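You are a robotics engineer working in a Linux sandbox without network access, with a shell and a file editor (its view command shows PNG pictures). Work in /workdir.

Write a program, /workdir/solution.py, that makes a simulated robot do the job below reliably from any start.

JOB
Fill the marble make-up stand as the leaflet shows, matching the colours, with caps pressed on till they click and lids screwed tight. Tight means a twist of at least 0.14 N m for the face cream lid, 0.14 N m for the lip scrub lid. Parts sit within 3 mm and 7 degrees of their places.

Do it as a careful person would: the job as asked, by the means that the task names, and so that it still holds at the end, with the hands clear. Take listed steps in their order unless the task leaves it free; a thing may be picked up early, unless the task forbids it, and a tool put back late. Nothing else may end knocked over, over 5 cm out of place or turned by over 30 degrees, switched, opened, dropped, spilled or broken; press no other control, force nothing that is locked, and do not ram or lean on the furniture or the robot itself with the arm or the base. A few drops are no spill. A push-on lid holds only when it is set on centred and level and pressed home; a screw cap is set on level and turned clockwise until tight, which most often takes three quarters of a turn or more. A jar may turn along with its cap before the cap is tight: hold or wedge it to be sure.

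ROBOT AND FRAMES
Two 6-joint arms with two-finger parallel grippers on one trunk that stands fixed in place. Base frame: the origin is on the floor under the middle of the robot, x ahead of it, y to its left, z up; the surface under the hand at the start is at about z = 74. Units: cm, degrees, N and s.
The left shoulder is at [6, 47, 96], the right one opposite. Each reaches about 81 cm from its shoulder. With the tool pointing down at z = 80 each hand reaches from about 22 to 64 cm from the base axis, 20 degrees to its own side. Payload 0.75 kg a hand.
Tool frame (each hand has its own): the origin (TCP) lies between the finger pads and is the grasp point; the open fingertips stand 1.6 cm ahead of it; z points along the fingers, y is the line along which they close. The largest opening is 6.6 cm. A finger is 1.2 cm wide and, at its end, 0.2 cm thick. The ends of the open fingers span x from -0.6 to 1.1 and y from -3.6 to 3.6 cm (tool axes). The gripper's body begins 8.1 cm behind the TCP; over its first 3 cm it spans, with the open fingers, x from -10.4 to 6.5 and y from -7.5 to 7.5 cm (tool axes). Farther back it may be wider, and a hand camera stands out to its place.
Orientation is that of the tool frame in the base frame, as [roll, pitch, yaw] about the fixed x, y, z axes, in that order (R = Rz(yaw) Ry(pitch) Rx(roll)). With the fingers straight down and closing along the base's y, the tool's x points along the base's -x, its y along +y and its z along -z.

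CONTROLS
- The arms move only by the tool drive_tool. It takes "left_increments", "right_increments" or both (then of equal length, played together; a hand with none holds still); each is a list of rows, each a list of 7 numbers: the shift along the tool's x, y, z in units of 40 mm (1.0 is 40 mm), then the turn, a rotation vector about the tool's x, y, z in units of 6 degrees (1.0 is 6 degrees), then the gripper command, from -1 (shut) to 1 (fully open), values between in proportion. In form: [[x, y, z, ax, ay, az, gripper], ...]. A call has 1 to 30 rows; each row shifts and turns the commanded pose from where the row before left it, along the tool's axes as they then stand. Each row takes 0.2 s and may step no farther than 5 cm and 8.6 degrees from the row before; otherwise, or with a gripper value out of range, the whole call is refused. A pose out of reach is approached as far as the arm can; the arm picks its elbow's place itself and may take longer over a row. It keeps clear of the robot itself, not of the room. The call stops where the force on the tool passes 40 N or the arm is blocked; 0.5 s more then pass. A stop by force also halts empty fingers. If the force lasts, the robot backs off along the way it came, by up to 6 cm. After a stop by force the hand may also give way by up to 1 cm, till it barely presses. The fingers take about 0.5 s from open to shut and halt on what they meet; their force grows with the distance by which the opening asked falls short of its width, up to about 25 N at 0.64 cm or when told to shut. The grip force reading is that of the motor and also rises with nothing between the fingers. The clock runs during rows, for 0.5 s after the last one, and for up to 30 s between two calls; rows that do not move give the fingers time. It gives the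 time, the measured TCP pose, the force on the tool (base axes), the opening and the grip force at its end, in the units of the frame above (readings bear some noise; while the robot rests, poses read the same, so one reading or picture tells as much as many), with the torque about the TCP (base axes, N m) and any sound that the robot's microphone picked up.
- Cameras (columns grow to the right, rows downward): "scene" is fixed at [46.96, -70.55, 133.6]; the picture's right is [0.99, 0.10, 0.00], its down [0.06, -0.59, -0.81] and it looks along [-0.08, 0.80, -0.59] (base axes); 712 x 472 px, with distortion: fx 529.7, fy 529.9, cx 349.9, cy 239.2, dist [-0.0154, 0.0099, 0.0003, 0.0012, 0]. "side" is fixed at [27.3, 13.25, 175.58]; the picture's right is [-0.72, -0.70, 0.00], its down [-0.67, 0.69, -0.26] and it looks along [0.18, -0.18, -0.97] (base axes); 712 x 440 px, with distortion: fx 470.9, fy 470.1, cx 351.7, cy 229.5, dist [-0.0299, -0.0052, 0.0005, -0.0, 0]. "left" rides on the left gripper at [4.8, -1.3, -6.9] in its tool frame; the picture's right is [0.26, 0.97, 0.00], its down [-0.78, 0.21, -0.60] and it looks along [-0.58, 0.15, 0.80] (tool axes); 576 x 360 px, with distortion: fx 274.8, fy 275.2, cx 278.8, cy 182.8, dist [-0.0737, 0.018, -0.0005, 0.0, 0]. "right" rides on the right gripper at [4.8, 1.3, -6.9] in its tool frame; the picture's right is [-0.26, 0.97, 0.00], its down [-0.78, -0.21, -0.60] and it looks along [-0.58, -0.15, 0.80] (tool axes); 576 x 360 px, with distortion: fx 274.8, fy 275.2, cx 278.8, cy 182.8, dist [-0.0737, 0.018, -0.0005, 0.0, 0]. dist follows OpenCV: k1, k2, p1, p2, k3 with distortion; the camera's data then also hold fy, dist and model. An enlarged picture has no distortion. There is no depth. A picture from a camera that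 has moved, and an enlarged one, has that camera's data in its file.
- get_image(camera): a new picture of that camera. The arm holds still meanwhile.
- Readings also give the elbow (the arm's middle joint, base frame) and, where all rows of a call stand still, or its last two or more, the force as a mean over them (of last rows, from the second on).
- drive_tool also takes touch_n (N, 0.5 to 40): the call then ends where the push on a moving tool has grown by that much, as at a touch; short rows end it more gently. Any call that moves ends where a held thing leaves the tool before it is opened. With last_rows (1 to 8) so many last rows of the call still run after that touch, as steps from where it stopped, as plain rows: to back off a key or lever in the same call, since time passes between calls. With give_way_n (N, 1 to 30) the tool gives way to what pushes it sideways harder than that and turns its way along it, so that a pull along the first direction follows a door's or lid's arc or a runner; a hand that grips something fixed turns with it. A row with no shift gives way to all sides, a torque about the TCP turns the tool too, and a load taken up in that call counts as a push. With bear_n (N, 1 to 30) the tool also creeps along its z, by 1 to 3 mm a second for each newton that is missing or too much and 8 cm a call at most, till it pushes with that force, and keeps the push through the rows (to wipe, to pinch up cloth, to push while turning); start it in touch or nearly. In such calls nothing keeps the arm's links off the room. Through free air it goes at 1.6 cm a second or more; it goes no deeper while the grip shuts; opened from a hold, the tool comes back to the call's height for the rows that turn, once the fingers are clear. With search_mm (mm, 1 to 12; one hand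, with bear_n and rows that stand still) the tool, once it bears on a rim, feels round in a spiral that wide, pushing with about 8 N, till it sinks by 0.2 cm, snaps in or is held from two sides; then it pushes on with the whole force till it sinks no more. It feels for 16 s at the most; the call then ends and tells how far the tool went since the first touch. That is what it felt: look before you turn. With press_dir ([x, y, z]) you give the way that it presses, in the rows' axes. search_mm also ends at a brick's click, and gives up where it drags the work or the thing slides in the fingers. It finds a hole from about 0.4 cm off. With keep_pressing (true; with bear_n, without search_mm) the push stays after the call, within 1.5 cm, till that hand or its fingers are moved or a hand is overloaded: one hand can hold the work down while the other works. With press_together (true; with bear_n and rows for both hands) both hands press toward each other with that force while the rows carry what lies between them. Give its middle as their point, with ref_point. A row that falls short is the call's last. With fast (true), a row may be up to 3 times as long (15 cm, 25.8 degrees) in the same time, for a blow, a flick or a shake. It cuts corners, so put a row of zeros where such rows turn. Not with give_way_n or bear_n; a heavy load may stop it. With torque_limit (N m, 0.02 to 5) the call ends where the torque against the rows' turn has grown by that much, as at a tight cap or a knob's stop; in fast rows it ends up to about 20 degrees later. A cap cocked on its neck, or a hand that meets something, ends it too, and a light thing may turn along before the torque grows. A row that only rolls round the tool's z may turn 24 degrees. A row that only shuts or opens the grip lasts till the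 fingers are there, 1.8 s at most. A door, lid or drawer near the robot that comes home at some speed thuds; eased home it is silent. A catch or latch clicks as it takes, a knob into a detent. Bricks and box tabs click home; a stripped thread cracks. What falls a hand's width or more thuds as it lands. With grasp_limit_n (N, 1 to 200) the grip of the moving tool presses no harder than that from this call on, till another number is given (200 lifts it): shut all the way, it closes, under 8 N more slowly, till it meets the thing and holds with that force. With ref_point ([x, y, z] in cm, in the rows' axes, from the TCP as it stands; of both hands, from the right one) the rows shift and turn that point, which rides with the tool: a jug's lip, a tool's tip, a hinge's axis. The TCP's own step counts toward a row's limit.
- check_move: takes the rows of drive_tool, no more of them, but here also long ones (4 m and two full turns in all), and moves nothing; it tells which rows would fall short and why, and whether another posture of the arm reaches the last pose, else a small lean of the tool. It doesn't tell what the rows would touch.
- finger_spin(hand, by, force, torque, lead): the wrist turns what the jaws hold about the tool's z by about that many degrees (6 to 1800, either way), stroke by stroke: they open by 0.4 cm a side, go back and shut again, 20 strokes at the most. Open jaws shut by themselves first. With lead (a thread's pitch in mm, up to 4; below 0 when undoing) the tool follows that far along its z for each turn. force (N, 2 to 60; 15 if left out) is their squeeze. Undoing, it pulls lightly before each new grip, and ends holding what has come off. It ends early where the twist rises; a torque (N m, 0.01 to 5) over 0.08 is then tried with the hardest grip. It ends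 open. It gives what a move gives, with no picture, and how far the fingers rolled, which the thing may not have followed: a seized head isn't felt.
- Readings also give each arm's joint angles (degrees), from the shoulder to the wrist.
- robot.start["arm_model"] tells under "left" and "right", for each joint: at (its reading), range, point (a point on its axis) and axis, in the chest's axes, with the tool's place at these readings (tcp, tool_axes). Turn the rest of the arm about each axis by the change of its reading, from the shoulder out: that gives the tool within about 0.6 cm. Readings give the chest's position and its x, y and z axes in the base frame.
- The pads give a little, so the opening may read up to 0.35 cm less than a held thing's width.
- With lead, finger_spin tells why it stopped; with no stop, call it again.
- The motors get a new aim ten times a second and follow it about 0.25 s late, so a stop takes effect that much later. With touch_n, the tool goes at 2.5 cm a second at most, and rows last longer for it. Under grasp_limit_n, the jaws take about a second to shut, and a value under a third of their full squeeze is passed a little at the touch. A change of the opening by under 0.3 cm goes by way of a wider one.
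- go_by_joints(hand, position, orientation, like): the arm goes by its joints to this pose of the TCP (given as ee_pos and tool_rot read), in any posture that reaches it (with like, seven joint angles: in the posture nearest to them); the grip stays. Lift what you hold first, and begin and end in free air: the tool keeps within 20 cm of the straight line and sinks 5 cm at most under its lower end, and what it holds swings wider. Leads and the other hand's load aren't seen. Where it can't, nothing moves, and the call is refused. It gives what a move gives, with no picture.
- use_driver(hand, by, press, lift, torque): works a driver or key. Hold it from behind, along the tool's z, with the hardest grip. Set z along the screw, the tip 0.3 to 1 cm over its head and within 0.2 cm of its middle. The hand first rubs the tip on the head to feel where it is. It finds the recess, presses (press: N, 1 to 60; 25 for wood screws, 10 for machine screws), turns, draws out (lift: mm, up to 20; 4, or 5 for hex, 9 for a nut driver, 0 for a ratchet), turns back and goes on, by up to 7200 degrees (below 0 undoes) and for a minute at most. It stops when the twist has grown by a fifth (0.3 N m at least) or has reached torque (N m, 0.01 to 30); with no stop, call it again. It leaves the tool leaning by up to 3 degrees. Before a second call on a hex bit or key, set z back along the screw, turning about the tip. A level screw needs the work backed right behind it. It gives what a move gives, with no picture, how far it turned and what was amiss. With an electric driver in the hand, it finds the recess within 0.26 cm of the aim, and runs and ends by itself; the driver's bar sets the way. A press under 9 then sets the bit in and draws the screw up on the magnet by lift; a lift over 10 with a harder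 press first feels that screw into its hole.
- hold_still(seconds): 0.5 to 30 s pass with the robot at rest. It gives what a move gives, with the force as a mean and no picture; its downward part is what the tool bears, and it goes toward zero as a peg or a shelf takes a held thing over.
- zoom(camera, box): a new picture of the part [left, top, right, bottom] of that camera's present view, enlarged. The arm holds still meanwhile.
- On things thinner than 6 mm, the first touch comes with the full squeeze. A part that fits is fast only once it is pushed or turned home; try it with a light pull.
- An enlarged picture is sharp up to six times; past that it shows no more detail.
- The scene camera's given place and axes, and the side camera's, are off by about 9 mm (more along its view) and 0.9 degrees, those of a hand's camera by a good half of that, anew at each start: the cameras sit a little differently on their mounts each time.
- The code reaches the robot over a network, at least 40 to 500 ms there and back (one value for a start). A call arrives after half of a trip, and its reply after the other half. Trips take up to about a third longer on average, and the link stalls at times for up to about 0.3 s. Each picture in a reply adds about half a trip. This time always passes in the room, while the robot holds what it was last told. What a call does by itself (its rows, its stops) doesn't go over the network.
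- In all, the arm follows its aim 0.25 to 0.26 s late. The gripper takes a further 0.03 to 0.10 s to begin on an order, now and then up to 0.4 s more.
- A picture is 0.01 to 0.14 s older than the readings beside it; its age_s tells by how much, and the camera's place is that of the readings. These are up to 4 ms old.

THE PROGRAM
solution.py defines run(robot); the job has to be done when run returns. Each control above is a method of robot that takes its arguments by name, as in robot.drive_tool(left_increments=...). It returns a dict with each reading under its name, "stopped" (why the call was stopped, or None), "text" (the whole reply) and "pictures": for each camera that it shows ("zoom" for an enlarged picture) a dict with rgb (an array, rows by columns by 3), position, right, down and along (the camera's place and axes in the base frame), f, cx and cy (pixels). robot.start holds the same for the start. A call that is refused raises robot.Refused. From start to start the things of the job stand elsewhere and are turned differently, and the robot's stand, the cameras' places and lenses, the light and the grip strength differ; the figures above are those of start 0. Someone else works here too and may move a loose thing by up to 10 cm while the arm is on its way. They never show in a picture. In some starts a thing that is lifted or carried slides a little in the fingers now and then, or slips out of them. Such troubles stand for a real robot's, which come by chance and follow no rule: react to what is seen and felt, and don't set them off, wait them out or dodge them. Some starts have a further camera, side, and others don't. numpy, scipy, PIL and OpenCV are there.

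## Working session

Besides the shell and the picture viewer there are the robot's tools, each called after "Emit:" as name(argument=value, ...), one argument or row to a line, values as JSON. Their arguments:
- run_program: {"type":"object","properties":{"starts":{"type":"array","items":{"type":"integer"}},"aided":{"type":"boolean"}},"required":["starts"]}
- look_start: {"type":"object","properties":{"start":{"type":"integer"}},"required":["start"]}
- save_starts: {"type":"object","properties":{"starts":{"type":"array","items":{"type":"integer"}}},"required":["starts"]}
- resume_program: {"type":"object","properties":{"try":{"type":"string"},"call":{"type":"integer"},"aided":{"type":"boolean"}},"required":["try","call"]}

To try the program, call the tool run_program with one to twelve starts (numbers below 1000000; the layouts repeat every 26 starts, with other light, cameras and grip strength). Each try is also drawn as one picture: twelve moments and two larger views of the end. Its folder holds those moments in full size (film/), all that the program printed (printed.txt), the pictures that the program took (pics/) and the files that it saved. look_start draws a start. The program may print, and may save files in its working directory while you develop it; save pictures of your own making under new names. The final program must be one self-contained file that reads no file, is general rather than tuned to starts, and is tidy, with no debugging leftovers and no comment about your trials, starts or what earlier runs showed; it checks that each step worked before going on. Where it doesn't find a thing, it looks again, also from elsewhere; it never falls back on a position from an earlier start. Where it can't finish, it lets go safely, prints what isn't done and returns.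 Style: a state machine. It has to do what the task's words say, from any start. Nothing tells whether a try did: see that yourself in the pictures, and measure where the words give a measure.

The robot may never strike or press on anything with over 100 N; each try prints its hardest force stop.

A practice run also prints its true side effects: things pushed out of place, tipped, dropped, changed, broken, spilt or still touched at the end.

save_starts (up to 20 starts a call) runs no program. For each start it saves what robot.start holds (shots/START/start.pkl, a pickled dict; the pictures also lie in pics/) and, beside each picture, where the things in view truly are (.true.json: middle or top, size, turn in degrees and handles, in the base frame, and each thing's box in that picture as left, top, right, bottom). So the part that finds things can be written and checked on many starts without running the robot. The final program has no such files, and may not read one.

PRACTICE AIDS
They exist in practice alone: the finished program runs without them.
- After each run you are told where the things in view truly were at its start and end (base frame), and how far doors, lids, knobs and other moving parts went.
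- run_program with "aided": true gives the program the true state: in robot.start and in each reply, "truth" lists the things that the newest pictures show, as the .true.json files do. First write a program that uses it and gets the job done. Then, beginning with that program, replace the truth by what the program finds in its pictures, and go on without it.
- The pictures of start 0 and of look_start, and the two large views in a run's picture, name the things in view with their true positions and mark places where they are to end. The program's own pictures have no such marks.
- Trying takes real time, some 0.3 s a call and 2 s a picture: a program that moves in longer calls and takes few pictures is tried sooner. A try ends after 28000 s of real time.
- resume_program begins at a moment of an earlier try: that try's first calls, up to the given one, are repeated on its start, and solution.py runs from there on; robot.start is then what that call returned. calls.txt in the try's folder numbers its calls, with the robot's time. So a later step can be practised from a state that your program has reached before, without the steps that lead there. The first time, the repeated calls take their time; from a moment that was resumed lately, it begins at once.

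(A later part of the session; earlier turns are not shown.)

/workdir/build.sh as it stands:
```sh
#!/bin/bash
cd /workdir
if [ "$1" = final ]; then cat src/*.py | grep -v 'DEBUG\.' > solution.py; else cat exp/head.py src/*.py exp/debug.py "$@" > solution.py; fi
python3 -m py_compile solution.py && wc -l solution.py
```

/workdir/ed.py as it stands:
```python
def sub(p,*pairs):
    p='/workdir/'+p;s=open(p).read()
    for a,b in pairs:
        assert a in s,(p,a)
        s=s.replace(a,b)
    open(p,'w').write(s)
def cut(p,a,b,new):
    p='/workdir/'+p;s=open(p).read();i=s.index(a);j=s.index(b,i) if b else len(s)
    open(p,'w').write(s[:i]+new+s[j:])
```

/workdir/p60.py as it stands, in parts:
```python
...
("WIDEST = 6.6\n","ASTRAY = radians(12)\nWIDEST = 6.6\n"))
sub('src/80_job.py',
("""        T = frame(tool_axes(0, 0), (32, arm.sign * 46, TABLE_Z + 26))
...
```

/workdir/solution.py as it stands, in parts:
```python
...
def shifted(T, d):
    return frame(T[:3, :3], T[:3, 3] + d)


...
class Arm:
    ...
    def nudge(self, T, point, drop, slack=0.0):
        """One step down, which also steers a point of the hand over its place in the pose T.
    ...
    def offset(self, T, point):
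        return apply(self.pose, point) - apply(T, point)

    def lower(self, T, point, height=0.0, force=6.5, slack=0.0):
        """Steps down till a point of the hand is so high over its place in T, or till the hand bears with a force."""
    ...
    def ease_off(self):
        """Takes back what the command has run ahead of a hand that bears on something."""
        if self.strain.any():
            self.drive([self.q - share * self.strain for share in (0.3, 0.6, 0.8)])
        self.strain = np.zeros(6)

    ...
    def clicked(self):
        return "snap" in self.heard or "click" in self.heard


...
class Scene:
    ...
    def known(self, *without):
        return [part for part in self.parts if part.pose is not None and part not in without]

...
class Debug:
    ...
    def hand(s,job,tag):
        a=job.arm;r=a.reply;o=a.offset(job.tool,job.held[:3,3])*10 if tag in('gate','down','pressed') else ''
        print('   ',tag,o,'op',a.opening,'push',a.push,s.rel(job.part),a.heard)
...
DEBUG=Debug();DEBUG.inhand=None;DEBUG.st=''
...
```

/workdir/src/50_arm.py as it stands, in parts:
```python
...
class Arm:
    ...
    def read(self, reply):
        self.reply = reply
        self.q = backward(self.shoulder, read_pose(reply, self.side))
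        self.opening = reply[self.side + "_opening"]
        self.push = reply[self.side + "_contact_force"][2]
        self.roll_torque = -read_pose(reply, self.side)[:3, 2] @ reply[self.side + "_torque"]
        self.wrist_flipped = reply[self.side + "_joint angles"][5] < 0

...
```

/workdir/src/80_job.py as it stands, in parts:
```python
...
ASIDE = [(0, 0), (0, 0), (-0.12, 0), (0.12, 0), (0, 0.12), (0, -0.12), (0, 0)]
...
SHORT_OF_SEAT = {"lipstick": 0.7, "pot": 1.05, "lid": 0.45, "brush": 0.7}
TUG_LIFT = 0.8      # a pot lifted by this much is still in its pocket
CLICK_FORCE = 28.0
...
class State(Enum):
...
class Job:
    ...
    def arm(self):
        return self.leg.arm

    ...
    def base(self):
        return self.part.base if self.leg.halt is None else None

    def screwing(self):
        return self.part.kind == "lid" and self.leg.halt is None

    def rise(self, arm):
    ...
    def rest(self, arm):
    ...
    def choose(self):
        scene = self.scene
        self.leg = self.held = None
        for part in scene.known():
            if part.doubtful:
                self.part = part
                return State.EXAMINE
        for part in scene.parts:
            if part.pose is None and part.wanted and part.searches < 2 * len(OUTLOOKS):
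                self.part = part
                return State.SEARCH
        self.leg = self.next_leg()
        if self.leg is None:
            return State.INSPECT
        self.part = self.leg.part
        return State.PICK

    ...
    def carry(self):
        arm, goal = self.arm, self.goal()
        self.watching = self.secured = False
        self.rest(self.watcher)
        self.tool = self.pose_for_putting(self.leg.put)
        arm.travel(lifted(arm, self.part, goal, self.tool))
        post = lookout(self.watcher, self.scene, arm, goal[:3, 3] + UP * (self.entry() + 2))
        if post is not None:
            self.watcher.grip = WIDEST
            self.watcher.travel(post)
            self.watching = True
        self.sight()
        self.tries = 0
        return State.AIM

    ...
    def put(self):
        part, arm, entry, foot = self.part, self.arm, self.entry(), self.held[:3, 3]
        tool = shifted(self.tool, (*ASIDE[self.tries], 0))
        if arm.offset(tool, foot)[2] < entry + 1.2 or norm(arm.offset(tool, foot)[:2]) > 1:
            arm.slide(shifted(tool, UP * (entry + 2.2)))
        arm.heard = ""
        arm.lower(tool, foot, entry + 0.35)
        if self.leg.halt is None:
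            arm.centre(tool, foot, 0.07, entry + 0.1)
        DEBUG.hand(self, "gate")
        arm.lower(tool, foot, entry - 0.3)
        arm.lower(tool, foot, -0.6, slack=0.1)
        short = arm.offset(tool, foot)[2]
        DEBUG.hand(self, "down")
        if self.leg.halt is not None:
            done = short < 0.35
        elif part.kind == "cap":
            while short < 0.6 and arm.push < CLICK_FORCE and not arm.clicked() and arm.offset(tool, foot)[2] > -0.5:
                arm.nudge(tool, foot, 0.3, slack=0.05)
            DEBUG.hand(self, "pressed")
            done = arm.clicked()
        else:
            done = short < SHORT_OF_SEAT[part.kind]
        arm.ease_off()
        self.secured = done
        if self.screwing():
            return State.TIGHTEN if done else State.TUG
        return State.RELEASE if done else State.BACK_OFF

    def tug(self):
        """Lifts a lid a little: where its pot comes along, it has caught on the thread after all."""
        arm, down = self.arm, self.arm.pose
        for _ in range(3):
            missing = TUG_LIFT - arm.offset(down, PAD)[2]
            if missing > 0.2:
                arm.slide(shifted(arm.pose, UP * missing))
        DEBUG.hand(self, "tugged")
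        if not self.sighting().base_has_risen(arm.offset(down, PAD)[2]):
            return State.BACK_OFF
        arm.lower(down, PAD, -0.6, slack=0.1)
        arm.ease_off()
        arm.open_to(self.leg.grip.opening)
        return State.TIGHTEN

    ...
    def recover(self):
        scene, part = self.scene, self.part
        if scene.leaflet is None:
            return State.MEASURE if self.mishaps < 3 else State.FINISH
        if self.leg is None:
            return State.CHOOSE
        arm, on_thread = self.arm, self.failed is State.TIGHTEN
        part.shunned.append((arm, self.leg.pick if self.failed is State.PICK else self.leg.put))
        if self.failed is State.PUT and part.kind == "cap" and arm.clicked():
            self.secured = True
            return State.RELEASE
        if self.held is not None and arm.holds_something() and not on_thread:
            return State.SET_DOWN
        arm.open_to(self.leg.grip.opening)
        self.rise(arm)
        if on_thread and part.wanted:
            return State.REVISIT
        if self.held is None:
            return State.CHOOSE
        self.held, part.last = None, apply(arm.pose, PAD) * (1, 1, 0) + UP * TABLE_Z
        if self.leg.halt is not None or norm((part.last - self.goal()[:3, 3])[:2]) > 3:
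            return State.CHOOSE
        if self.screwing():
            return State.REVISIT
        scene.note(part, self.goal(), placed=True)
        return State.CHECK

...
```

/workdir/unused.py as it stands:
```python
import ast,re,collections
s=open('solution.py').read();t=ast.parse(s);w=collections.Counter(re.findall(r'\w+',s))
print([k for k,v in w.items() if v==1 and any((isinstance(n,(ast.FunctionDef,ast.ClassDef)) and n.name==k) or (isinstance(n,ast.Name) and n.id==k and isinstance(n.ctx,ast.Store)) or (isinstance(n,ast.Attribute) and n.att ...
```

```bash
cd /workdir && python3 - <<'E'
from ed import *
cut('src/80_job.py','''        if self.leg.halt is not None:
            done = short < 0.35''','''    def tug(self):''','''        if self.puts_on("cap"):
            while short < 0.6 and arm.push < CLICK_FORCE and not arm.clicked() and arm.offset(tool, foot)[2] > -0.5:
                arm.nudge(tool, foot, 0.3, slack=0.05)
            DEBUG.hand(self, "pressed")
        arm.ease_off()
        if self.puts_on("cap"):
            done = self.secured = arm.clicked()
        else:
            done = short < (SHORT_OF_SEAT[part.kind] if self.leg.halt is None else SHORT_OF_TABLE)
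        if self.puts_on("lid"):
            return State.TIGHTEN if done else State.TUG
        return State.RELEASE if done else State.BACK_OFF

''')
sub('src/80_job.py',
('''    def screwing(self):
        return self.part.kind == "lid" and self.leg.halt is None
''','''    def puts_on(self, kind):
        """Whether this move brings a part of that kind onto its base."""
        return self.part.kind == kind and self.leg.halt is None
'''),
('''if self.screwing():''','''if self.puts_on("lid"):'''),
('''State.PUT and part.kind == "cap" and arm.clicked()''','''State.PUT and self.puts_on("cap") and arm.clicked()'''),
('''TUG_LIFT = 0.8''','''SHORT_OF_TABLE = 0.35
TUG_LIFT = 0.8'''),
('''        tool = shifted(self.tool, (*ASIDE[self.tries], 0))
''','''        tool, arm.heard = shifted(self.tool, (*ASIDE[self.tries], 0)), ""
'''),
('''        arm.heard = ""
        arm.lower(tool, foot, entry + 0.35)''','''        arm.lower(tool, foot, entry + 0.35)'''),
)
E
./build.sh final; diff old/final_b.py solution.py; awk 'length>120' solution.py; python3 unused.py; cp solution.py old/final_c.py
```

```text
2238 solution.py
1295a1296,1299
>     def beside(self, view):
>         """The pixels that the held part doesn't hide."""
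>         return 1 - view.cover(self.part.shape, inverse(view.pose) @ self.tool @ self.held, grow=5)
> 
1299,1300c1303
<         pose = self.tool @ self.held
<         beside = 1 - view.cover(part.shape, inverse(view.pose) @ pose, grow=5)
---
>         pose, beside = self.tool @ self.held, self.beside(view)
1317a1321,1334
>     def base_has_risen(self, rise):
>         """Whether the base's colour shows where it would when lifted by so much, rather than in its seat."""
>         base, vote = self.base, 0.0
>         for view in self.views:
>             patches = []
>             for z in (0, rise):
>                 T = base.seen_in(view, shifted(base.pose, UP * z))
>                 shape = facing(base.sunk(base.size.entry - z), T)
>                 printed = [piece for piece in shape if piece.colour != base.colour]
>                 patches.append(view.cover(shape, T) * (1.0 - view.cover(printed, T)))
>             clear = self.scene.clear_for(view, base, base.pose) * self.beside(view)
>             vote += np.sum((patches[1] - patches[0]) * clear * (2 * view.share(base.colour, np.s_[:]) - 1))
>         return vote > 0
> 
1648a1666,1667
> SHORT_OF_TABLE = 0.35
> TUG_LIFT = 0.8      # a pot lifted by this much is still in its pocket
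1665a1685,1686
>     TUG = auto()
>     BACK_OFF = auto()
1722a1744,1747
>     def puts_on(self, kind):
>         """Whether this move brings a part of that kind onto its base."""
>         return self.part.kind == kind and self.leg.halt is None
> 
1821,1823c1846,1848
<     def sight(self):
<         """Measures how the part sits in the hand and where it is to go."""
<         scene, part, arm, watcher = self.scene, self.part, self.arm, self.watcher
---
>     def sighting(self):
>         """Takes pictures of the held part and its goal."""
>         arm, watcher = self.arm, self.watcher
1830c1855,1859
<         sighting = Sighting(scene, views, part, self.held, self.base())
---
>         return Sighting(self.scene, views, self.part, self.held, self.base())
> 
>     def sight(self):
>         """Measures how the part sits in the hand and where it is to go."""
>         scene, part, sighting = self.scene, self.part, self.sighting()
1833c1862
<             if not scene.find_stand(watcher.look()):
---
>             if not scene.find_stand(self.watcher.look()):
2035c2064
<         tool = shifted(self.tool, (*ASIDE[self.tries], 0))
---
>         tool, arm.heard = shifted(self.tool, (*ASIDE[self.tries], 0)), ""
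2038d2066
<         arm.heard = ""
2045,2047c2073
<         if self.leg.halt is not None:
<             done = short < 0.35
<         elif part.kind == "cap":
---
>         if self.puts_on("cap"):
2050c2076,2078
<             done = arm.clicked()
---
>         arm.ease_off()
>         if self.puts_on("cap"):
>             done = self.secured = arm.clicked()
2052c2080,2094
<             done = short < SHORT_OF_SEAT[part.kind]
---
>             done = short < (SHORT_OF_SEAT[part.kind] if self.leg.halt is None else SHORT_OF_TABLE)
>         if self.puts_on("lid"):
>             return State.TIGHTEN if done else State.TUG
>         return State.RELEASE if done else State.BACK_OFF
> 
>     def tug(self):
>         """Lifts a lid a little: where its pot comes along, it has caught on the thread after all."""
>         arm, down = self.arm, self.arm.pose
>         for _ in range(3):
>             missing = TUG_LIFT - arm.offset(down, PAD)[2]
>             if missing > 0.2:
>                 arm.slide(shifted(arm.pose, UP * missing))
>         if not self.sighting().base_has_risen(arm.offset(down, PAD)[2]):
>             return State.BACK_OFF
>         arm.lower(down, PAD, -0.6, slack=0.1)
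2054,2056c2096,2100
<         self.secured = done
<         if done:
<             return State.TIGHTEN if part.kind == "lid" and self.leg.halt is None else State.RELEASE
---
>         arm.open_to(self.leg.grip.opening)
>         return State.TIGHTEN
> 
>     def back_off(self):
>         arm = self.arm
2060c2104,2105
<         arm.slide(shifted(arm.pose, UP * (entry + 3.5 - short)))
---
>         short = arm.offset(self.tool, self.held[:3, 3])[2]
>         arm.slide(shifted(arm.pose, UP * (self.entry() + 3.5 - short)))
2121a2167,2169
>         if self.failed is State.PUT and self.puts_on("cap") and arm.clicked():
>             self.secured = True
>             return State.RELEASE
2131,2134c2179,2184
<         if self.leg.halt is None and norm((part.last - self.goal()[:3, 3])[:2]) < 3:
<             scene.note(part, self.goal(), placed=True)
<             return State.CHECK
<         return State.CHOOSE
---
>         if self.leg.halt is not None or norm((part.last - self.goal()[:3, 3])[:2]) > 3:
>             return State.CHOOSE
>         if self.puts_on("lid"):
>             return State.REVISIT
>         scene.note(part, self.goal(), placed=True)
>         return State.CHECK
2140a2191
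>         self.scene.note(self.part, pose)
['measure', 'choose', 'examine', 'carry', 'tug', 'back_off', 'tighten', 'release', 'check', 'recover', 'revisit', 'set_down', 'inspect', 'finish']
```

```bash
cd /workdir && python3 - <<'E'
from ed import *
sub('src/80_job.py',
('''        if self.puts_on("lid"):
            return State.REVISIT''','''        if self.puts_on("lid") and part.wanted:
            return State.REVISIT'''),
('''        self.watching = self.secured = False
        self.rest(self.watcher)
        self.tool = self.pose_for_putting''','''        self.rest(self.watcher)
        self.tool = self.pose_for_putting'''),
('''        self.leg = self.held = None
        for part in scene.known():''','''        self.leg = self.held = None
        self.watching = self.secured = False
        for part in scene.known():'''))
E
./build.sh final; cp solution.py old/final_c.py
```

```text
2238 solution.py
```

Emit:
run_program(
  starts=[156,157,158,159,160,161,162,163,164,165,166,167],
)

```text
start 156: the program ran to its end; ended at 2421 s after 1537 calls; force stops 0; side effects: none; picture: runs/031_start156/film.png
truly, at the start (base frame, cm): marble make-up stand middle [52.9, 6.0, 75.5], turned -91.0 degrees; red lipstick middle [51.1, 24.5, 77.2], turned -82.0 degrees; orange lipstick middle [45.8, 38.1, 77.2], turned -74.0 degrees; pink lipstick middle [46.2, 25.5, 77.2], turned -76.0 degrees; purple lipstick middle [51.9, 34.8, 77.2], turned -117.0 degrees; brown lipstick middle [38.4, 29.7, 77.2], turned -88.0 degrees; face cream pot middle [67.5, -19.4, 75.8], turned -56.0 degrees; lip scrub pot middle [60.6, 29.3, 75.8], turned -83.0 degrees; powder brush middle [59.7, -17.6, 78.1], turned -110.0 degrees; red lipstick cap middle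 [61.2, -24.9, 75.9], turned -61.0 degrees; orange lipstick cap middle [42.8, -17.0, 75.9], turned -65.0 degrees; pink lipstick cap middle [43.9, -26.5, 75.9], turned -105.0 degrees; purple lipstick cap middle [37.2, -16.3, 75.9], turned -104.0 degrees; brown lipstick cap middle [49.4, -10.9, 75.9], turned -71.0 degrees; face cream lid middle [57.4, 36.7, 74.7], turned -109.0 degrees; lip scrub lid middle [55.1, -27.7, 74.7], turned -83.0 degrees
truly, at the end (base frame, cm): marble make-up stand middle [52.9, 6.0, 75.5], turned -91.0 degrees; red lipstick middle [57.1, 15.9, 78.6], turned -117.0 degrees; orange lipstick middle [57.0, 10.9, 78.6], turned -75.0 degrees; pink lipstick middle [56.9, 5.9, 78.6], turned 179.0 degrees; purple lipstick middle [56.8, 0.9, 78.6], turned 135.0 degrees; brown lipstick middle [56.7, -4.1, 78.6], turned -158.0 degrees; face cream pot middle [49.8, 13.5, 77.6], turned 87.0 degrees; lip scrub pot middle [49.6, -1.5, 77.6], turned -92.0 degrees; powder brush middle [49.7, 6.0, 79.5], turned -136.0 degrees; red lipstick cap middle [57.1, 15.9, 80.6], turned -71.0 degrees; orange lipstick cap middle [57.0, 10.9, 80.6], turned -26.0 degrees; pink lipstick cap middle [56.9, 5.9, 80.6], turned -43.0 degrees; purple lipstick cap middle [56.8, 0.9, 80.6], turned 180.0 degrees; brown lipstick cap middle [56.7, -4.1, 80.6], turned -26.0 degrees; face cream lid middle [49.8, 13.5, 79.4], turned 156.0 degrees; lip scrub lid middle [49.6, -1.5, 79.4], turned 161.0 degrees
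The stand is filled.

start 157: the program ran to its end; ended at 2163 s after 1409 calls; force stops 0; side effects: none; picture: runs/031_start157/film.png
truly, at the start (base frame, cm): marble make-up stand middle [53.4, 6.4, 75.5], turned -96.0 degrees; red lipstick middle [50.3, 24.2, 77.2], turned -84.0 degrees; orange lipstick middle [36.5, 36.0, 77.2], turned -80.0 degrees; pink lipstick middle [46.5, 26.6, 77.2], turned -94.0 degrees; purple lipstick middle [55.5, 27.8, 77.2], turned -111.0 degrees; brown lipstick middle [36.0, 30.4, 77.2], turned -90.0 degrees; face cream pot middle [59.5, -18.3, 75.8], turned -85.0 degrees; lip scrub pot middle [61.2, 27.6, 75.8], turned -71.0 degrees; powder brush middle [65.3, -16.4, 78.1], turned -78.0 degrees; red lipstick cap middle [54.7, -22.4, 75.9], turned -97.0 degrees; orange lipstick cap middle [41.4, -15.6, 75.9], turned -62.0 degrees; pink lipstick cap middle [36.4, -17.2, 75.9], turned -85.0 degrees; purple lipstick cap middle [42.1, -22.3, 75.9], turned -70.0 degrees; brown lipstick cap middle [48.4, -15.7, 75.9], turned -84.0 degrees; face cream lid middle [61.6, 40.0, 74.7], turned -87.0 degrees; lip scrub lid middle [57.8, -30.6, 74.7], turned -89.0 degrees
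truly, at the end (base frame, cm): marble make-up stand middle [53.4, 6.4, 75.5], turned -96.0 degrees; red lipstick middle [58.5, 15.9, 78.6], turned -77.0 degrees; orange lipstick middle [58.0, 11.0, 78.6], turned -40.0 degrees; pink lipstick middle [57.5, 6.0, 78.6], turned -144.0 degrees; purple lipstick middle [56.9, 1.0, 78.6], turned 149.0 degrees; brown lipstick middle [56.4, -4.0, 78.6], turned -156.0 degrees; face cream pot middle [51.1, 14.2, 77.6], turned -7.0 degrees; lip scrub pot middle [49.5, -0.7, 77.6], turned -7.0 degrees; powder brush middle [50.3, 6.7, 79.5], turned -56.0 degrees; red lipstick cap middle [58.5, 15.9, 80.6], turned -66.0 degrees; orange lipstick cap middle [58.0, 11.0, 80.6], turned -32.0 degrees; pink lipstick cap middle [57.5, 6.0, 80.6], turned -24.0 degrees; purple lipstick cap middle [56.9, 1.0, 80.6], turned -123.0 degrees; brown lipstick cap middle [56.4, -4.0, 80.6], turned -123.0 degrees; face cream lid middle [51.1, 14.2, 79.4], turned 165.0 degrees; lip scrub lid middle [49.5, -0.7, 79.4], turned 163.0 degrees
The stand is filled.

start 158: the program ran to its end; ended at 2221 s after 1391 calls; force stops 0; side effects: none; picture: runs/031_start158/film.png
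truly, at the start (base frame, cm): marble make-up stand middle [52.3, 2.9, 75.5], turned -107.0 degrees; red lipstick middle [54.6, 26.3, 77.2], turned -77.0 degrees; orange lipstick middle [41.8, 38.8, 77.2], turned -117.0 degrees; pink lipstick middle [36.0, 15.8, 77.2], turned -96.0 degrees; purple lipstick middle [41.6, 23.8, 77.2], turned -92.0 degrees; brown lipstick middle [47.2, 24.7, 77.2], turned -85.0 degrees; face cream pot middle [60.7, -19.3, 75.8], turned -85.0 degrees; lip scrub pot middle [61.0, 27.5, 75.8], turned -125.0 degrees; powder brush middle [67.3, -4.3, 78.1], turned -117.0 degrees; red lipstick cap middle [51.5, -20.5, 75.9], turned -110.0 degrees; orange lipstick cap middle [36.6, -13.3, 75.9], turned -112.0 degrees; pink lipstick cap middle [52.1, -26.6, 75.9], turned -64.0 degrees; purple lipstick cap middle [46.1, -20.3, 75.9], turned -88.0 degrees; brown lipstick cap middle [50.2, -15.7, 75.9], turned -72.0 degrees; face cream lid middle [52.3, 35.0, 74.7], turned -96.0 degrees; lip scrub lid middle [66.9, -26.0, 74.7], turned -82.0 degrees
truly, at the end (base frame, cm): marble make-up stand middle [52.3, 2.9, 75.5], turned -107.0 degrees; red lipstick middle [59.1, 11.3, 78.6], turned -127.0 degrees; orange lipstick middle [57.6, 6.6, 78.6], turned -32.0 degrees; pink lipstick middle [56.2, 1.8, 78.6], turned -128.0 degrees; purple lipstick middle [54.7, -3.0, 78.6], turned -171.0 degrees; brown lipstick middle [53.3, -7.8, 78.6], turned -126.0 degrees; face cream pot middle [51.5, 11.0, 77.6], turned 71.0 degrees; lip scrub pot middle [47.1, -3.3, 77.6], turned -108.0 degrees; powder brush middle [49.3, 3.9, 79.5], turned -141.0 degrees; red lipstick cap middle [59.1, 11.3, 80.6], turned 29.0 degrees; orange lipstick cap middle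 [57.6, 6.6, 80.6], turned -66.0 degrees; pink lipstick cap middle [56.2, 1.8, 80.6], turned -97.0 degrees; purple lipstick cap middle [54.7, -3.0, 80.6], turned -137.0 degrees; brown lipstick cap middle [53.3, -7.8, 80.6], turned -61.0 degrees; face cream lid middle [51.5, 11.0, 79.4], turned 166.0 degrees; lip scrub lid middle [47.1, -3.3, 79.4], turned -170.0 degrees
pick, teal pot: it is no longer there
The stand is filled.

start 159: the program ran to its end; ended at 2435 s after 1501 calls; force stops 0; side effects: none; picture: runs/031_start159/film.png
truly, at the start (base frame, cm): marble make-up stand middle [56.6, 6.3, 75.5], turned -88.0 degrees; red lipstick middle [40.7, 21.6, 77.2], turned -93.0 degrees; orange lipstick middle [40.6, 32.0, 77.2], turned -114.0 degrees; pink lipstick middle [35.8, 12.8, 77.2], turned -99.0 degrees; purple lipstick middle [52.6, 33.0, 77.2], turned -116.0 degrees; brown lipstick middle [60.4, 23.3, 77.2], turned -69.0 degrees; face cream pot middle [59.6, -16.0, 75.8], turned -112.0 degrees; lip scrub pot middle [62.7, 29.6, 75.8], turned -83.0 degrees; powder brush middle [68.1, -12.8, 78.1], turned -86.0 degrees; red lipstick cap middle [51.7, -24.4, 75.9], turned -90.0 degrees; orange lipstick cap middle [45.4, -9.0, 75.9], turned -106.0 degrees; pink lipstick cap middle [50.8, -32.5, 75.9], turned -106.0 degrees; purple lipstick cap middle [37.5, -22.4, 75.9], turned -72.0 degrees; brown lipstick cap middle [42.8, -14.8, 75.9], turned -104.0 degrees; face cream lid middle [70.8, 33.0, 74.7], turned -67.0 degrees; lip scrub lid middle [61.5, -29.8, 74.7], turned -80.0 degrees
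truly, at the end (base frame, cm): marble make-up stand middle [56.6, 6.3, 75.5], turned -88.0 degrees; red lipstick middle [60.3, 16.4, 78.6], turned -132.0 degrees; orange lipstick middle [60.4, 11.4, 78.6], turned 126.0 degrees; pink lipstick middle [60.6, 6.4, 78.6], turned -38.0 degrees; purple lipstick middle [60.8, 1.4, 78.6], turned 141.0 degrees; brown lipstick middle [60.9, -3.6, 78.6], turned -148.0 degrees; face cream pot middle [53.2, 13.7, 77.6], turned -90.0 degrees; lip scrub pot middle [53.6, -1.3, 77.6], turned 90.0 degrees; powder brush middle [53.4, 6.2, 79.5], turned -55.0 degrees; red lipstick cap middle [60.3, 16.4, 80.6], turned -81.0 degrees; orange lipstick cap middle [60.4, 11.4, 80.6], turned -48.0 degrees; pink lipstick cap middle [60.6, 6.4, 80.6], turned -29.0 degrees; purple lipstick cap middle [60.8, 1.4, 80.6], turned 172.0 degrees; brown lipstick cap middle [60.9, -3.6, 80.6], turned -34.0 degrees; face cream lid middle [53.2, 13.7, 79.4], turned -152.0 degrees; lip scrub lid middle [53.6, -1.3, 79.4], turned -122.0 degrees
The stand is filled.

start 160: the program ran to its end; ended at 2050 s after 1374 calls; force stops 0; side effects: none; picture: runs/031_start160/film.png
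truly, at the start (base frame, cm): marble make-up stand middle [52.2, 2.9, 75.5], turned -106.0 degrees; red lipstick middle [42.1, 26.6, 77.2], turned -67.0 degrees; orange lipstick middle [52.5, 26.5, 77.2], turned -80.0 degrees; pink lipstick middle [34.5, 20.3, 77.2], turned -66.0 degrees; purple lipstick middle [51.3, 21.5, 77.2], turned -96.0 degrees; brown lipstick middle [48.3, 34.8, 77.2], turned -87.0 degrees; face cream pot middle [62.5, -18.8, 75.8], turned -69.0 degrees; lip scrub pot middle [60.7, 27.4, 75.8], turned -83.0 degrees; powder brush middle [71.7, -13.9, 78.1], turned -89.0 degrees; red lipstick cap middle [42.6, -22.3, 75.9], turned -113.0 degrees; orange lipstick cap middle [36.3, -11.5, 75.9], turned -52.0 degrees; pink lipstick cap middle [42.3, -31.0, 75.9], turned -109.0 degrees; purple lipstick cap middle [48.8, -16.2, 75.9], turned -117.0 degrees; brown lipstick cap middle [54.2, -15.1, 75.9], turned -101.0 degrees; face cream lid middle [57.6, 36.4, 74.7], turned -53.0 degrees; lip scrub lid middle [66.2, -26.4, 74.7], turned -87.0 degrees
truly, at the end (base frame, cm): marble make-up stand middle [52.2, 2.9, 75.5], turned -106.0 degrees; red lipstick middle [58.7, 11.5, 78.6], turned -10.0 degrees; orange lipstick middle [57.4, 6.7, 78.6], turned -35.0 degrees; pink lipstick middle [56.0, 1.9, 78.6], turned 49.0 degrees; purple lipstick middle [54.7, -3.0, 78.6], turned -164.0 degrees; brown lipstick middle [53.3, -7.8, 78.6], turned -141.0 degrees; face cream pot middle [51.1, 11.0, 77.6], turned -17.0 degrees; lip scrub pot middle [47.1, -3.4, 77.6], turned -107.0 degrees; powder brush middle [49.1, 3.8, 79.5], turned -96.0 degrees; red lipstick cap middle [58.7, 11.5, 80.6], turned -71.0 degrees; orange lipstick cap middle [57.4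, 6.7, 80.6], turned 3.0 degrees; pink lipstick cap middle [56.0, 1.9, 80.6], turned -174.0 degrees; purple lipstick cap middle [54.7, -3.0, 80.6], turned -65.0 degrees; brown lipstick cap middle [53.3, -7.8, 80.6], turned -103.0 degrees; face cream lid middle [51.1, 11.0, 79.4], turned -163.0 degrees; lip scrub lid middle [47.1, -3.4, 79.4], turned -175.0 degrees
The stand is filled.

start 161: the program ran to its end; ended at 2243 s after 1507 calls; force stops 0; side effects: none; picture: runs/031_start161/film.png
truly, at the start (base frame, cm): marble make-up stand middle [54.1, 6.5, 75.5], turned -113.0 degrees; red lipstick middle [51.2, 25.2, 77.2], turned -100.0 degrees; orange lipstick middle [58.4, 30.0, 77.2], turned -89.0 degrees; pink lipstick middle [44.1, 25.3, 77.2], turned -110.0 degrees; purple lipstick middle [53.4, 31.5, 77.2], turned -82.0 degrees; brown lipstick middle [38.4, 30.0, 77.2], turned -72.0 degrees; face cream pot middle [61.9, -17.0, 75.8], turned -112.0 degrees; lip scrub pot middle [64.3, 28.4, 75.8], turned -118.0 degrees; powder brush middle [70.3, -16.7, 78.1], turned -80.0 degrees; red lipstick cap middle [64.1, -24.6, 75.9], turned -85.0 degrees; orange lipstick cap middle [42.8, -15.1, 75.9], turned -117.0 degrees; pink lipstick cap middle [47.4, -16.1, 75.9], turned -106.0 degrees; purple lipstick cap middle [44.0, -20.1, 75.9], turned -93.0 degrees; brown lipstick cap middle [54.2, -14.7, 75.9], turned -103.0 degrees; face cream lid middle [61.7, 35.2, 74.7], turned -81.0 degrees; lip scrub lid middle [55.7, -30.2, 74.7], turned -72.0 degrees
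truly, at the end (base frame, cm): marble make-up stand middle [54.1, 6.5, 75.5], turned -113.0 degrees; red lipstick middle [61.7, 14.1, 78.6], turned -157.0 degrees; orange lipstick middle [59.7, 9.5, 78.6], turned -80.0 degrees; pink lipstick middle [57.8, 4.9, 78.6], turned -179.0 degrees; purple lipstick middle [55.9, 0.3, 78.6], turned -29.0 degrees; brown lipstick middle [54.0, -4.3, 78.6], turned -106.0 degrees; face cream pot middle [54.1, 14.6, 77.6], turned -114.0 degrees; lip scrub pot middle [48.3, 0.8, 77.6], turned -114.0 degrees; powder brush middle [51.2, 7.7, 79.5], turned -62.0 degrees; red lipstick cap middle [61.7, 14.1, 80.6], turned 9.0 degrees; orange lipstick cap middle [59.7, 9.5, 80.6], turned 35.0 degrees; pink lipstick cap middle [57.8, 4.9, 80.6], turned -44.0 degrees; purple lipstick cap middle [55.9, 0.3, 80.6], turned 0.0 degrees; brown lipstick cap middle [54.0, -4.3, 80.6], turned -71.0 degrees; face cream lid middle [54.1, 14.6, 79.4], turned 157.0 degrees; lip scrub lid middle [48.3, 0.8, 79.4], turned -111.0 degrees
The stand is filled.

start 162: the program ran to its end; ended at 3120 s after 1722 calls; force stops 0; side effects: none; picture: runs/031_start162/film.png
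truly, at the start (base frame, cm): marble make-up stand middle [54.3, 4.8, 75.5], turned -89.0 degrees; red lipstick middle [42.1, 13.3, 77.2], turned -103.0 degrees; orange lipstick middle [60.9, 42.6, 77.2], turned -72.0 degrees; pink lipstick middle [40.3, 27.0, 77.2], turned -104.0 degrees; purple lipstick middle [49.0, 27.7, 77.2], turned -97.0 degrees; brown lipstick middle [44.1, 31.6, 77.2], turned -60.0 degrees; face cream pot middle [62.2, -16.1, 75.8], turned -101.0 degrees; lip scrub pot middle [67.5, 17.0, 75.8], turned -104.0 degrees; powder brush middle [66.2, -5.9, 78.1], turned -85.0 degrees; red lipstick cap middle [42.4, -20.0, 75.9], turned -99.0 degrees; orange lipstick cap middle [47.6, -17.4, 75.9], turned -75.0 degrees; pink lipstick cap middle [55.9, -29.6, 75.9], turned -67.0 degrees; purple lipstick cap middle [39.1, -9.7, 75.9], turned -121.0 degrees; brown lipstick cap middle [55.8, -12.6, 75.9], turned -63.0 degrees; face cream lid middle [58.5, 33.3, 74.7], turned -102.0 degrees; lip scrub lid middle [61.5, -30.1, 74.7], turned -119.0 degrees
truly, at the end (base frame, cm): marble make-up stand middle [54.3, 4.8, 75.5], turned -89.0 degrees; red lipstick middle [58.2, 14.9, 78.6], turned -65.0 degrees; orange lipstick middle [58.3, 9.8, 78.6], turned -105.0 degrees; pink lipstick middle [58.4, 4.8, 78.6], turned 150.0 degrees; purple lipstick middle [58.4, -0.1, 78.6], turned 173.0 degrees; brown lipstick middle [58.4, -5.2, 78.6], turned -137.0 degrees; face cream pot middle [51.0, 12.3, 77.6], turned -1.0 degrees; lip scrub pot middle [51.2, -2.7, 77.6], turned 89.0 degrees; powder brush middle [51.2, 4.8, 79.5], turned -48.0 degrees; red lipstick cap middle [58.2, 14.9, 80.6], turned 39.0 degrees; orange lipstick cap middle [58.3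, 9.8, 80.6], turned -37.0 degrees; pink lipstick cap middle [58.4, 4.8, 80.6], turned 26.0 degrees; purple lipstick cap middle [58.4, -0.1, 80.6], turned -41.0 degrees; brown lipstick cap middle [58.4, -5.2, 80.6], turned -16.0 degrees; face cream lid middle [51.0, 12.3, 79.4], turned 153.0 degrees; lip scrub lid middle [51.2, -2.7, 79.4], turned 109.0 degrees
pick, red cap: it is no longer there
pick, yellow pot: stopped in row 11 (right hand): the held thing left the tool; the commanded pose is now the measured one
The stand is filled.

start 163: the program ran to its end; ended at 2668 s after 1432 calls; force stops 0; side effects: none; picture: runs/031_start163/film.png
truly, at the start (base frame, cm): marble make-up stand middle [57.2, 7.9, 75.5], turned -84.0 degrees; red lipstick middle [51.9, 25.7, 77.2], turned -98.0 degrees; orange lipstick middle [39.9, 36.9, 77.2], turned -95.0 degrees; pink lipstick middle [56.6, 27.1, 77.2], turned -67.0 degrees; purple lipstick middle [43.6, 25.2, 77.2], turned -104.0 degrees; brown lipstick middle [44.5, 20.7, 77.2], turned -64.0 degrees; face cream pot middle [59.5, -14.2, 75.8], turned -44.0 degrees; lip scrub pot middle [63.6, 27.6, 75.8], turned -125.0 degrees; powder brush middle [68.1, -16.2, 78.1], turned -92.0 degrees; red lipstick cap middle [53.4, -23.0, 75.9], turned -71.0 degrees; orange lipstick cap middle [37.2, -12.8, 75.9], turned -122.0 degrees; pink lipstick cap middle [51.2, -28.8, 75.9], turned -87.0 degrees; purple lipstick cap middle [34.2, -8.8, 75.9], turned -92.0 degrees; brown lipstick cap middle [42.6, -14.4, 75.9], turned -122.0 degrees; face cream lid middle [53.6, 37.8, 74.7], turned -123.0 degrees; lip scrub lid middle [57.7, -30.0, 74.7], turned -88.0 degrees
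truly, at the end (base frame, cm): marble make-up stand middle [57.2, 7.9, 75.5], turned -84.0 degrees; red lipstick middle [60.2, 18.3, 78.6], turned -135.0 degrees; orange lipstick middle [60.8, 13.3, 78.6], turned -41.0 degrees; pink lipstick middle [61.2, 8.3, 78.6], turned -145.0 degrees; purple lipstick middle [61.8, 3.3, 78.6], turned -172.0 degrees; brown lipstick middle [62.2, -1.6, 78.6], turned -152.0 degrees; face cream pot middle [53.3, 15.1, 77.6], turned 94.0 degrees; lip scrub pot middle [54.8, 0.1, 77.6], turned 94.0 degrees; powder brush middle [54.1, 7.6, 79.5], turned -86.0 degrees; red lipstick cap middle [60.2, 18.3, 80.6], turned -68.0 degrees; orange lipstick cap middle [60.8, 13.3, 80.6], turned -143.0 degrees; pink lipstick cap middle [61.2, 8.3, 80.6], turned 10.0 degrees; purple lipstick cap middle [61.8, 3.3, 80.6], turned -51.0 degrees; brown lipstick cap middle [62.2, -1.6, 80.6], turned 176.0 degrees; face cream lid middle [53.3, 15.1, 79.4], turned 148.0 degrees; lip scrub lid middle [54.8, 0.1, 79.4], turned 168.0 degrees
The stand is filled.

start 164: the program ran to its end; ended at 2227 s after 1460 calls; force stops 0; side effects: none; picture: runs/031_start164/film.png
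truly, at the start (base frame, cm): marble make-up stand middle [56.1, 6.0, 75.5], turned -101.0 degrees; red lipstick middle [39.7, 21.2, 77.2], turned -106.0 degrees; orange lipstick middle [48.1, 35.4, 77.2], turned -76.0 degrees; pink lipstick middle [39.7, 16.8, 77.2], turned -91.0 degrees; purple lipstick middle [43.2, 26.1, 77.2], turned -114.0 degrees; brown lipstick middle [54.8, 35.6, 77.2], turned -100.0 degrees; face cream pot middle [59.4, -19.0, 75.8], turned -73.0 degrees; lip scrub pot middle [61.1, 29.1, 75.8], turned -118.0 degrees; powder brush middle [67.6, -17.3, 78.1], turned -55.0 degrees; red lipstick cap middle [43.1, -8.6, 75.9], turned -122.0 degrees; orange lipstick cap middle [43.6, -14.1, 75.9], turned -61.0 degrees; pink lipstick cap middle [42.5, -26.3, 75.9], turned -115.0 degrees; purple lipstick cap middle [52.6, -22.0, 75.9], turned -91.0 degrees; brown lipstick cap middle [59.5, -12.7, 75.9], turned -114.0 degrees; face cream lid middle [67.5, 34.1, 74.7], turned -91.0 degrees; lip scrub lid middle [62.9, -28.6, 74.7], turned -78.0 degrees
truly, at the end (base frame, cm): marble make-up stand middle [56.1, 6.0, 75.5], turned -101.0 degrees; red lipstick middle [62.0, 15.0, 78.6], turned -22.0 degrees; orange lipstick middle [61.0, 10.1, 78.6], turned 0.0 degrees; pink lipstick middle [60.0, 5.2, 78.6], turned -130.0 degrees; purple lipstick middle [59.0, 0.3, 78.6], turned 167.0 degrees; brown lipstick middle [58.0, -4.6, 78.6], turned 174.0 degrees; face cream pot middle [54.4, 13.9, 77.6], turned -13.0 degrees; lip scrub pot middle [51.4, -0.8, 77.6], turned -102.0 degrees; powder brush middle [52.9, 6.6, 79.5], turned -29.0 degrees; red lipstick cap middle [62.0, 15.0, 80.6], turned -107.0 degrees; orange lipstick cap middle [61.0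, 10.1, 80.6], turned 29.0 degrees; pink lipstick cap middle [60.0, 5.2, 80.6], turned -26.0 degrees; purple lipstick cap middle [59.0, 0.3, 80.6], turned -20.0 degrees; brown lipstick cap middle [58.0, -4.6, 80.6], turned -84.0 degrees; face cream lid middle [54.4, 13.9, 79.4], turned 162.0 degrees; lip scrub lid middle [51.4, -0.8, 79.4], turned -158.0 degrees
pick, pink cap: it is no longer there
The stand is filled.

start 165: the program ran to its end; ended at 2139 s after 1379 calls; force stops 0; side effects: none; picture: runs/031_start165/film.png
truly, at the start (base frame, cm): marble make-up stand middle [51.7, 6.6, 75.5], turned -111.0 degrees; red lipstick middle [51.7, 25.2, 77.2], turned -114.0 degrees; orange lipstick middle [46.2, 36.0, 77.2], turned -70.0 degrees; pink lipstick middle [38.9, 25.4, 77.2], turned -79.0 degrees; purple lipstick middle [45.0, 27.1, 77.2], turned -101.0 degrees; brown lipstick middle [42.3, 31.9, 77.2], turned -87.0 degrees; face cream pot middle [59.7, -14.4, 75.8], turned -85.0 degrees; lip scrub pot middle [60.9, 28.7, 75.8], turned -99.0 degrees; powder brush middle [67.3, -17.4, 78.1], turned -96.0 degrees; red lipstick cap middle [53.4, -22.0, 75.9], turned -68.0 degrees; orange lipstick cap middle [34.1, -10.1, 75.9], turned -62.0 degrees; pink lipstick cap middle [49.6, -29.4, 75.9], turned -97.0 degrees; purple lipstick cap middle [44.8, -21.4, 75.9], turned -124.0 degrees; brown lipstick cap middle [53.6, -12.1, 75.9], turned -55.0 degrees; face cream lid middle [60.1, 37.9, 74.7], turned -103.0 degrees; lip scrub lid middle [65.0, -25.4, 74.7], turned -84.0 degrees
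truly, at the end (base frame, cm): marble make-up stand middle [51.7, 6.6, 75.5], turned -111.0 degrees; red lipstick middle [59.0, 14.5, 78.6], turned -110.0 degrees; orange lipstick middle [57.2, 9.9, 78.6], turned 21.0 degrees; pink lipstick middle [55.4, 5.2, 78.6], turned -138.0 degrees; purple lipstick middle [53.7, 0.5, 78.6], turned 165.0 degrees; brown lipstick middle [51.9, -4.1, 78.6], turned 10.0 degrees; face cream pot middle [51.4, 14.8, 77.6], turned 68.0 degrees; lip scrub pot middle [46.0, 0.8, 77.6], turned -112.0 degrees; powder brush middle [48.7, 7.8, 79.5], turned -79.0 degrees; red lipstick cap middle [59.0, 14.5, 80.6], turned 21.0 degrees; orange lipstick cap middle [57.2, 9.9, 80.6], turned -1.0 degrees; pink lipstick cap middle [55.4, 5.2, 80.6], turned 5.0 degrees; purple lipstick cap middle [53.7, 0.5, 80.6], turned -29.0 degrees; brown lipstick cap middle [51.9, -4.1, 80.6], turned -25.0 degrees; face cream lid middle [51.4, 14.8, 79.4], turned 143.0 degrees; lip scrub lid middle [46.0, 0.8, 79.4], turned -118.0 degrees
pick, yellow lid: it is no longer there
The stand is filled.

start 166: the program ran to its end; ended at 2573 s after 1413 calls; force stops 0; side effects: none; picture: runs/031_start166/film.png
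truly, at the start (base frame, cm): marble make-up stand middle [57.9, 6.1, 75.5], turned -99.0 degrees; red lipstick middle [45.3, 16.2, 77.2], turned -105.0 degrees; orange lipstick middle [41.0, 26.5, 77.2], turned -85.0 degrees; pink lipstick middle [38.7, 15.8, 77.2], turned -60.0 degrees; purple lipstick middle [46.4, 27.6, 77.2], turned -76.0 degrees; brown lipstick middle [38.1, 31.2, 77.2], turned -79.0 degrees; face cream pot middle [61.9, -16.0, 75.8], turned -107.0 degrees; lip scrub pot middle [67.1, 29.9, 75.8], turned -86.0 degrees; powder brush middle [70.2, -12.3, 78.1], turned -70.0 degrees; red lipstick cap middle [60.7, -22.4, 75.9], turned -85.0 degrees; orange lipstick cap middle [40.2, -12.1, 75.9], turned -115.0 degrees; pink lipstick cap middle [41.2, -16.9, 75.9], turned -99.0 degrees; purple lipstick cap middle [51.4, -19.1, 75.9], turned -92.0 degrees; brown lipstick cap middle [40.2, -3.5, 75.9], turned -60.0 degrees; face cream lid middle [56.4, 28.6, 74.7], turned -127.0 degrees; lip scrub lid middle [60.7, -28.1, 74.7], turned -108.0 degrees
truly, at the end (base frame, cm): marble make-up stand middle [57.9, 6.1, 75.5], turned -99.0 degrees; red lipstick middle [63.5, 15.3, 78.6], turned -149.0 degrees; orange lipstick middle [62.7, 10.4, 78.6], turned -137.0 degrees; pink lipstick middle [61.9, 5.4, 78.6], turned -105.0 degrees; purple lipstick middle [61.1, 0.5, 78.6], turned -82.0 degrees; brown lipstick middle [60.3, -4.5, 78.6], turned -98.0 degrees; face cream pot middle [56.0, 14.0, 77.6], turned -10.0 degrees; lip scrub pot middle [53.6, -0.8, 77.6], turned -101.0 degrees; powder brush middle [54.8, 6.6, 79.5], turned -46.0 degrees; red lipstick cap middle [63.5, 15.3, 80.6], turned -2.0 degrees; orange lipstick cap middle [62.7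, 10.4, 80.6], turned -66.0 degrees; pink lipstick cap middle [61.9, 5.4, 80.6], turned -53.0 degrees; purple lipstick cap middle [61.1, 0.5, 80.6], turned -21.0 degrees; brown lipstick cap middle [60.3, -4.5, 80.6], turned -120.0 degrees; face cream lid middle [56.0, 14.0, 79.4], turned 142.0 degrees; lip scrub lid middle [53.6, -0.8, 79.4], turned 153.0 degrees
pick, yellow pot: it is no longer there
The stand is filled.

start 167: the program ran to its end; ended at 2332 s after 1556 calls; force stops 0; side effects: none; picture: runs/031_start167/film.png
truly, at the start (base frame, cm): marble make-up stand middle [55.9, 5.1, 75.5], turned -97.0 degrees; red lipstick middle [51.8, 22.8, 77.2], turned -88.0 degrees; orange lipstick middle [52.2, 36.5, 77.2], turned -79.0 degrees; pink lipstick middle [38.5, 18.9, 77.2], turned -89.0 degrees; purple lipstick middle [46.9, 23.0, 77.2], turned -116.0 degrees; brown lipstick middle [37.7, 28.7, 77.2], turned -100.0 degrees; face cream pot middle [66.7, -19.3, 75.8], turned -74.0 degrees; lip scrub pot middle [65.1, 27.2, 75.8], turned -122.0 degrees; powder brush middle [60.7, -15.0, 78.1], turned -80.0 degrees; red lipstick cap middle [58.7, -22.3, 75.9], turned -70.0 degrees; orange lipstick cap middle [41.2, -11.8, 75.9], turned -99.0 degrees; pink lipstick cap middle [47.3, -15.3, 75.9], turned -90.0 degrees; purple lipstick cap middle [36.5, -18.3, 75.9], turned -63.0 degrees; brown lipstick cap middle [40.7, -4.3, 75.9], turned -54.0 degrees; face cream lid middle [54.2, 30.2, 74.7], turned -63.0 degrees; lip scrub lid middle [63.8, -29.8, 74.7], turned -63.0 degrees
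truly, at the end (base frame, cm): marble make-up stand middle [55.9, 5.0, 75.5], turned -97.0 degrees; red lipstick middle [61.1, 14.5, 78.6], turned -110.0 degrees; orange lipstick middle [60.5, 9.6, 78.6], turned -142.0 degrees; pink lipstick middle [59.9, 4.6, 78.6], turned -133.0 degrees; purple lipstick middle [59.4, -0.4, 78.6], turned 164.0 degrees; brown lipstick middle [58.8, -5.4, 78.6], turned -142.0 degrees; face cream pot middle [53.6, 12.8, 77.6], turned 82.0 degrees; lip scrub pot middle [51.9, -2.0, 77.6], turned -98.0 degrees; powder brush middle [52.7, 5.4, 79.5], turned -119.0 degrees; red lipstick cap middle [61.1, 14.5, 80.6], turned 18.0 degrees; orange lipstick cap middle [60.5, 9.6, 80.6], turned -48.0 degrees; pink lipstick cap middle [59.9, 4.6, 80.6], turned 3.0 degrees; purple lipstick cap middle [59.4, -0.4, 80.6], turned -141.0 degrees; brown lipstick cap middle [58.8, -5.4, 80.6], turned -102.0 degrees; face cream lid middle [53.6, 12.8, 79.4], turned -155.0 degrees; lip scrub lid middle [51.9, -2.0, 79.4], turned -135.0 degrees
pick, red cap: it is no longer there
The stand is filled.
```

```bash
cd /workdir && cat > chk.py <<'E'
import numpy as np,sys
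# start: stand x y yaw | 5 sticks | pot teal x y yaw | pot yellow x y yaw | brush
def check(D):
    for line in D.strip().split('\n'):
        v=list(map(float,line.split()));s=v[0];c=np.array(v[1:3]);a=np.radians(v[3]);R=np.array([[np.cos(a),-np.sin(a)],[np.sin(a),np.cos(a)]])
        P=np.array(v[4:14]).reshape(5,2).tolist()+[v[14:16],v[17:19],v[20:22]]
        G=[(u,4) for u in(-10,-5,0,5,10)]+[(-7.5,-3.2),(7.5,-3.2),(0,-3.2)]
        e=np.linalg.norm(np.array(P)-(c+np.array(G)@R.T),axis=1)*10
        print(int(s),'max mm %.1f'%e.max(),'pot deg',[abs((y-v[3]+45)%90-45) for y in(v[16],v[19])])
check(sys.stdin.read())
E
python3 chk.py <<'E'
156 52.9 6.0 -91 57.1 15.9 57.0 10.9 56.9 5.9 56.8 0.9 56.7 -4.1 49.8 13.5 87 49.6 -1.5 -92 49.7 6.0
157 53.4 6.4 -96 58.5 15.9 58.0 11.0 57.5 6.0 56.9 1.0 56.4 -4.0 51.1 14.2 -7 49.5 -0.7 -7 50.3 6.7
158 52.3 2.9 -107 59.1 11.3 57.6 6.6 56.2 1.8 54.7 -3.0 53.3 -7.8 51.5 11.0 71 47.1 -3.3 -108 49.3 3.9
159 56.6 6.3 -88 60.3 16.4 60.4 11.4 60.6 6.4 60.8 1.4 60.9 -3.6 53.2 13.7 -90 53.6 -1.3 90 53.4 6.2
160 52.2 2.9 -106 58.7 11.5 57.4 6.7 56.0 1.9 54.7 -3.0 53.3 -7.8 51.1 11.0 -17 47.1 -3.4 -107 49.1 3.8
161 54.1 6.5 -113 61.7 14.1 59.7 9.5 57.8 4.9 55.9 0.3 54.0 -4.3 54.1 14.6 -114 48.3 0.8 -114 51.2 7.7
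162 54.3 4.8 -89 58.2 14.9 58.3 9.8 58.4 4.8 58.4 -0.1 58.4 -5.2 51.0 12.3 -1 51.2 -2.7 89 51.2 4.8
163 57.2 7.9 -84 60.2 18.3 60.8 13.3 61.2 8.3 61.8 3.3 62.2 -1.6 53.3 15.1 94 54.8 0.1 94 54.1 7.6
164 56.1 6.0 -101 62.0 15.0 61.0 10.1 60.0 5.2 59.0 0.3 58.0 -4.6 54.4 13.9 -13 51.4 -0.8 -102 52.9 6.6
165 51.7 6.6 -111 59.0 14.5 57.2 9.9 55.4 5.2 53.7 0.5 51.9 -4.1 51.4 14.8 68 46.0 0.8 -112 48.7 7.8
166 57.9 6.1 -99 63.5 15.3 62.7 10.4 61.9 5.4 61.1 0.5 60.3 -4.5 56.0 14.0 -10 53.6 -0.8 -101 54.8 6.6
167 55.9 5.0 -97 61.1 14.5 60.5 9.6 59.9 4.6 59.4 -0.4 58.8 -5.4 53.6 12.8 82 51.9 -2.0 -98 52.7 5.4
E
```

```text
156 max mm 0.6 pot deg [2.0, 1.0]
157 max mm 1.2 pot deg [1.0, 1.0]
158 max mm 1.0 pot deg [2.0, 1.0]
159 max mm 0.7 pot deg [2.0, 2.0]
160 max mm 1.4 pot deg [1.0, 1.0]
161 max mm 1.3 pot deg [1.0, 1.0]
162 max mm 1.2 pot deg [2.0, 2.0]
163 max mm 1.4 pot deg [2.0, 2.0]
164 max mm 1.4 pot deg [2.0, 1.0]
165 max mm 0.9 pot deg [1.0, 1.0]
166 max mm 1.0 pot deg [1.0, 2.0]
167 max mm 1.5 pot deg [1.0, 1.0]
```

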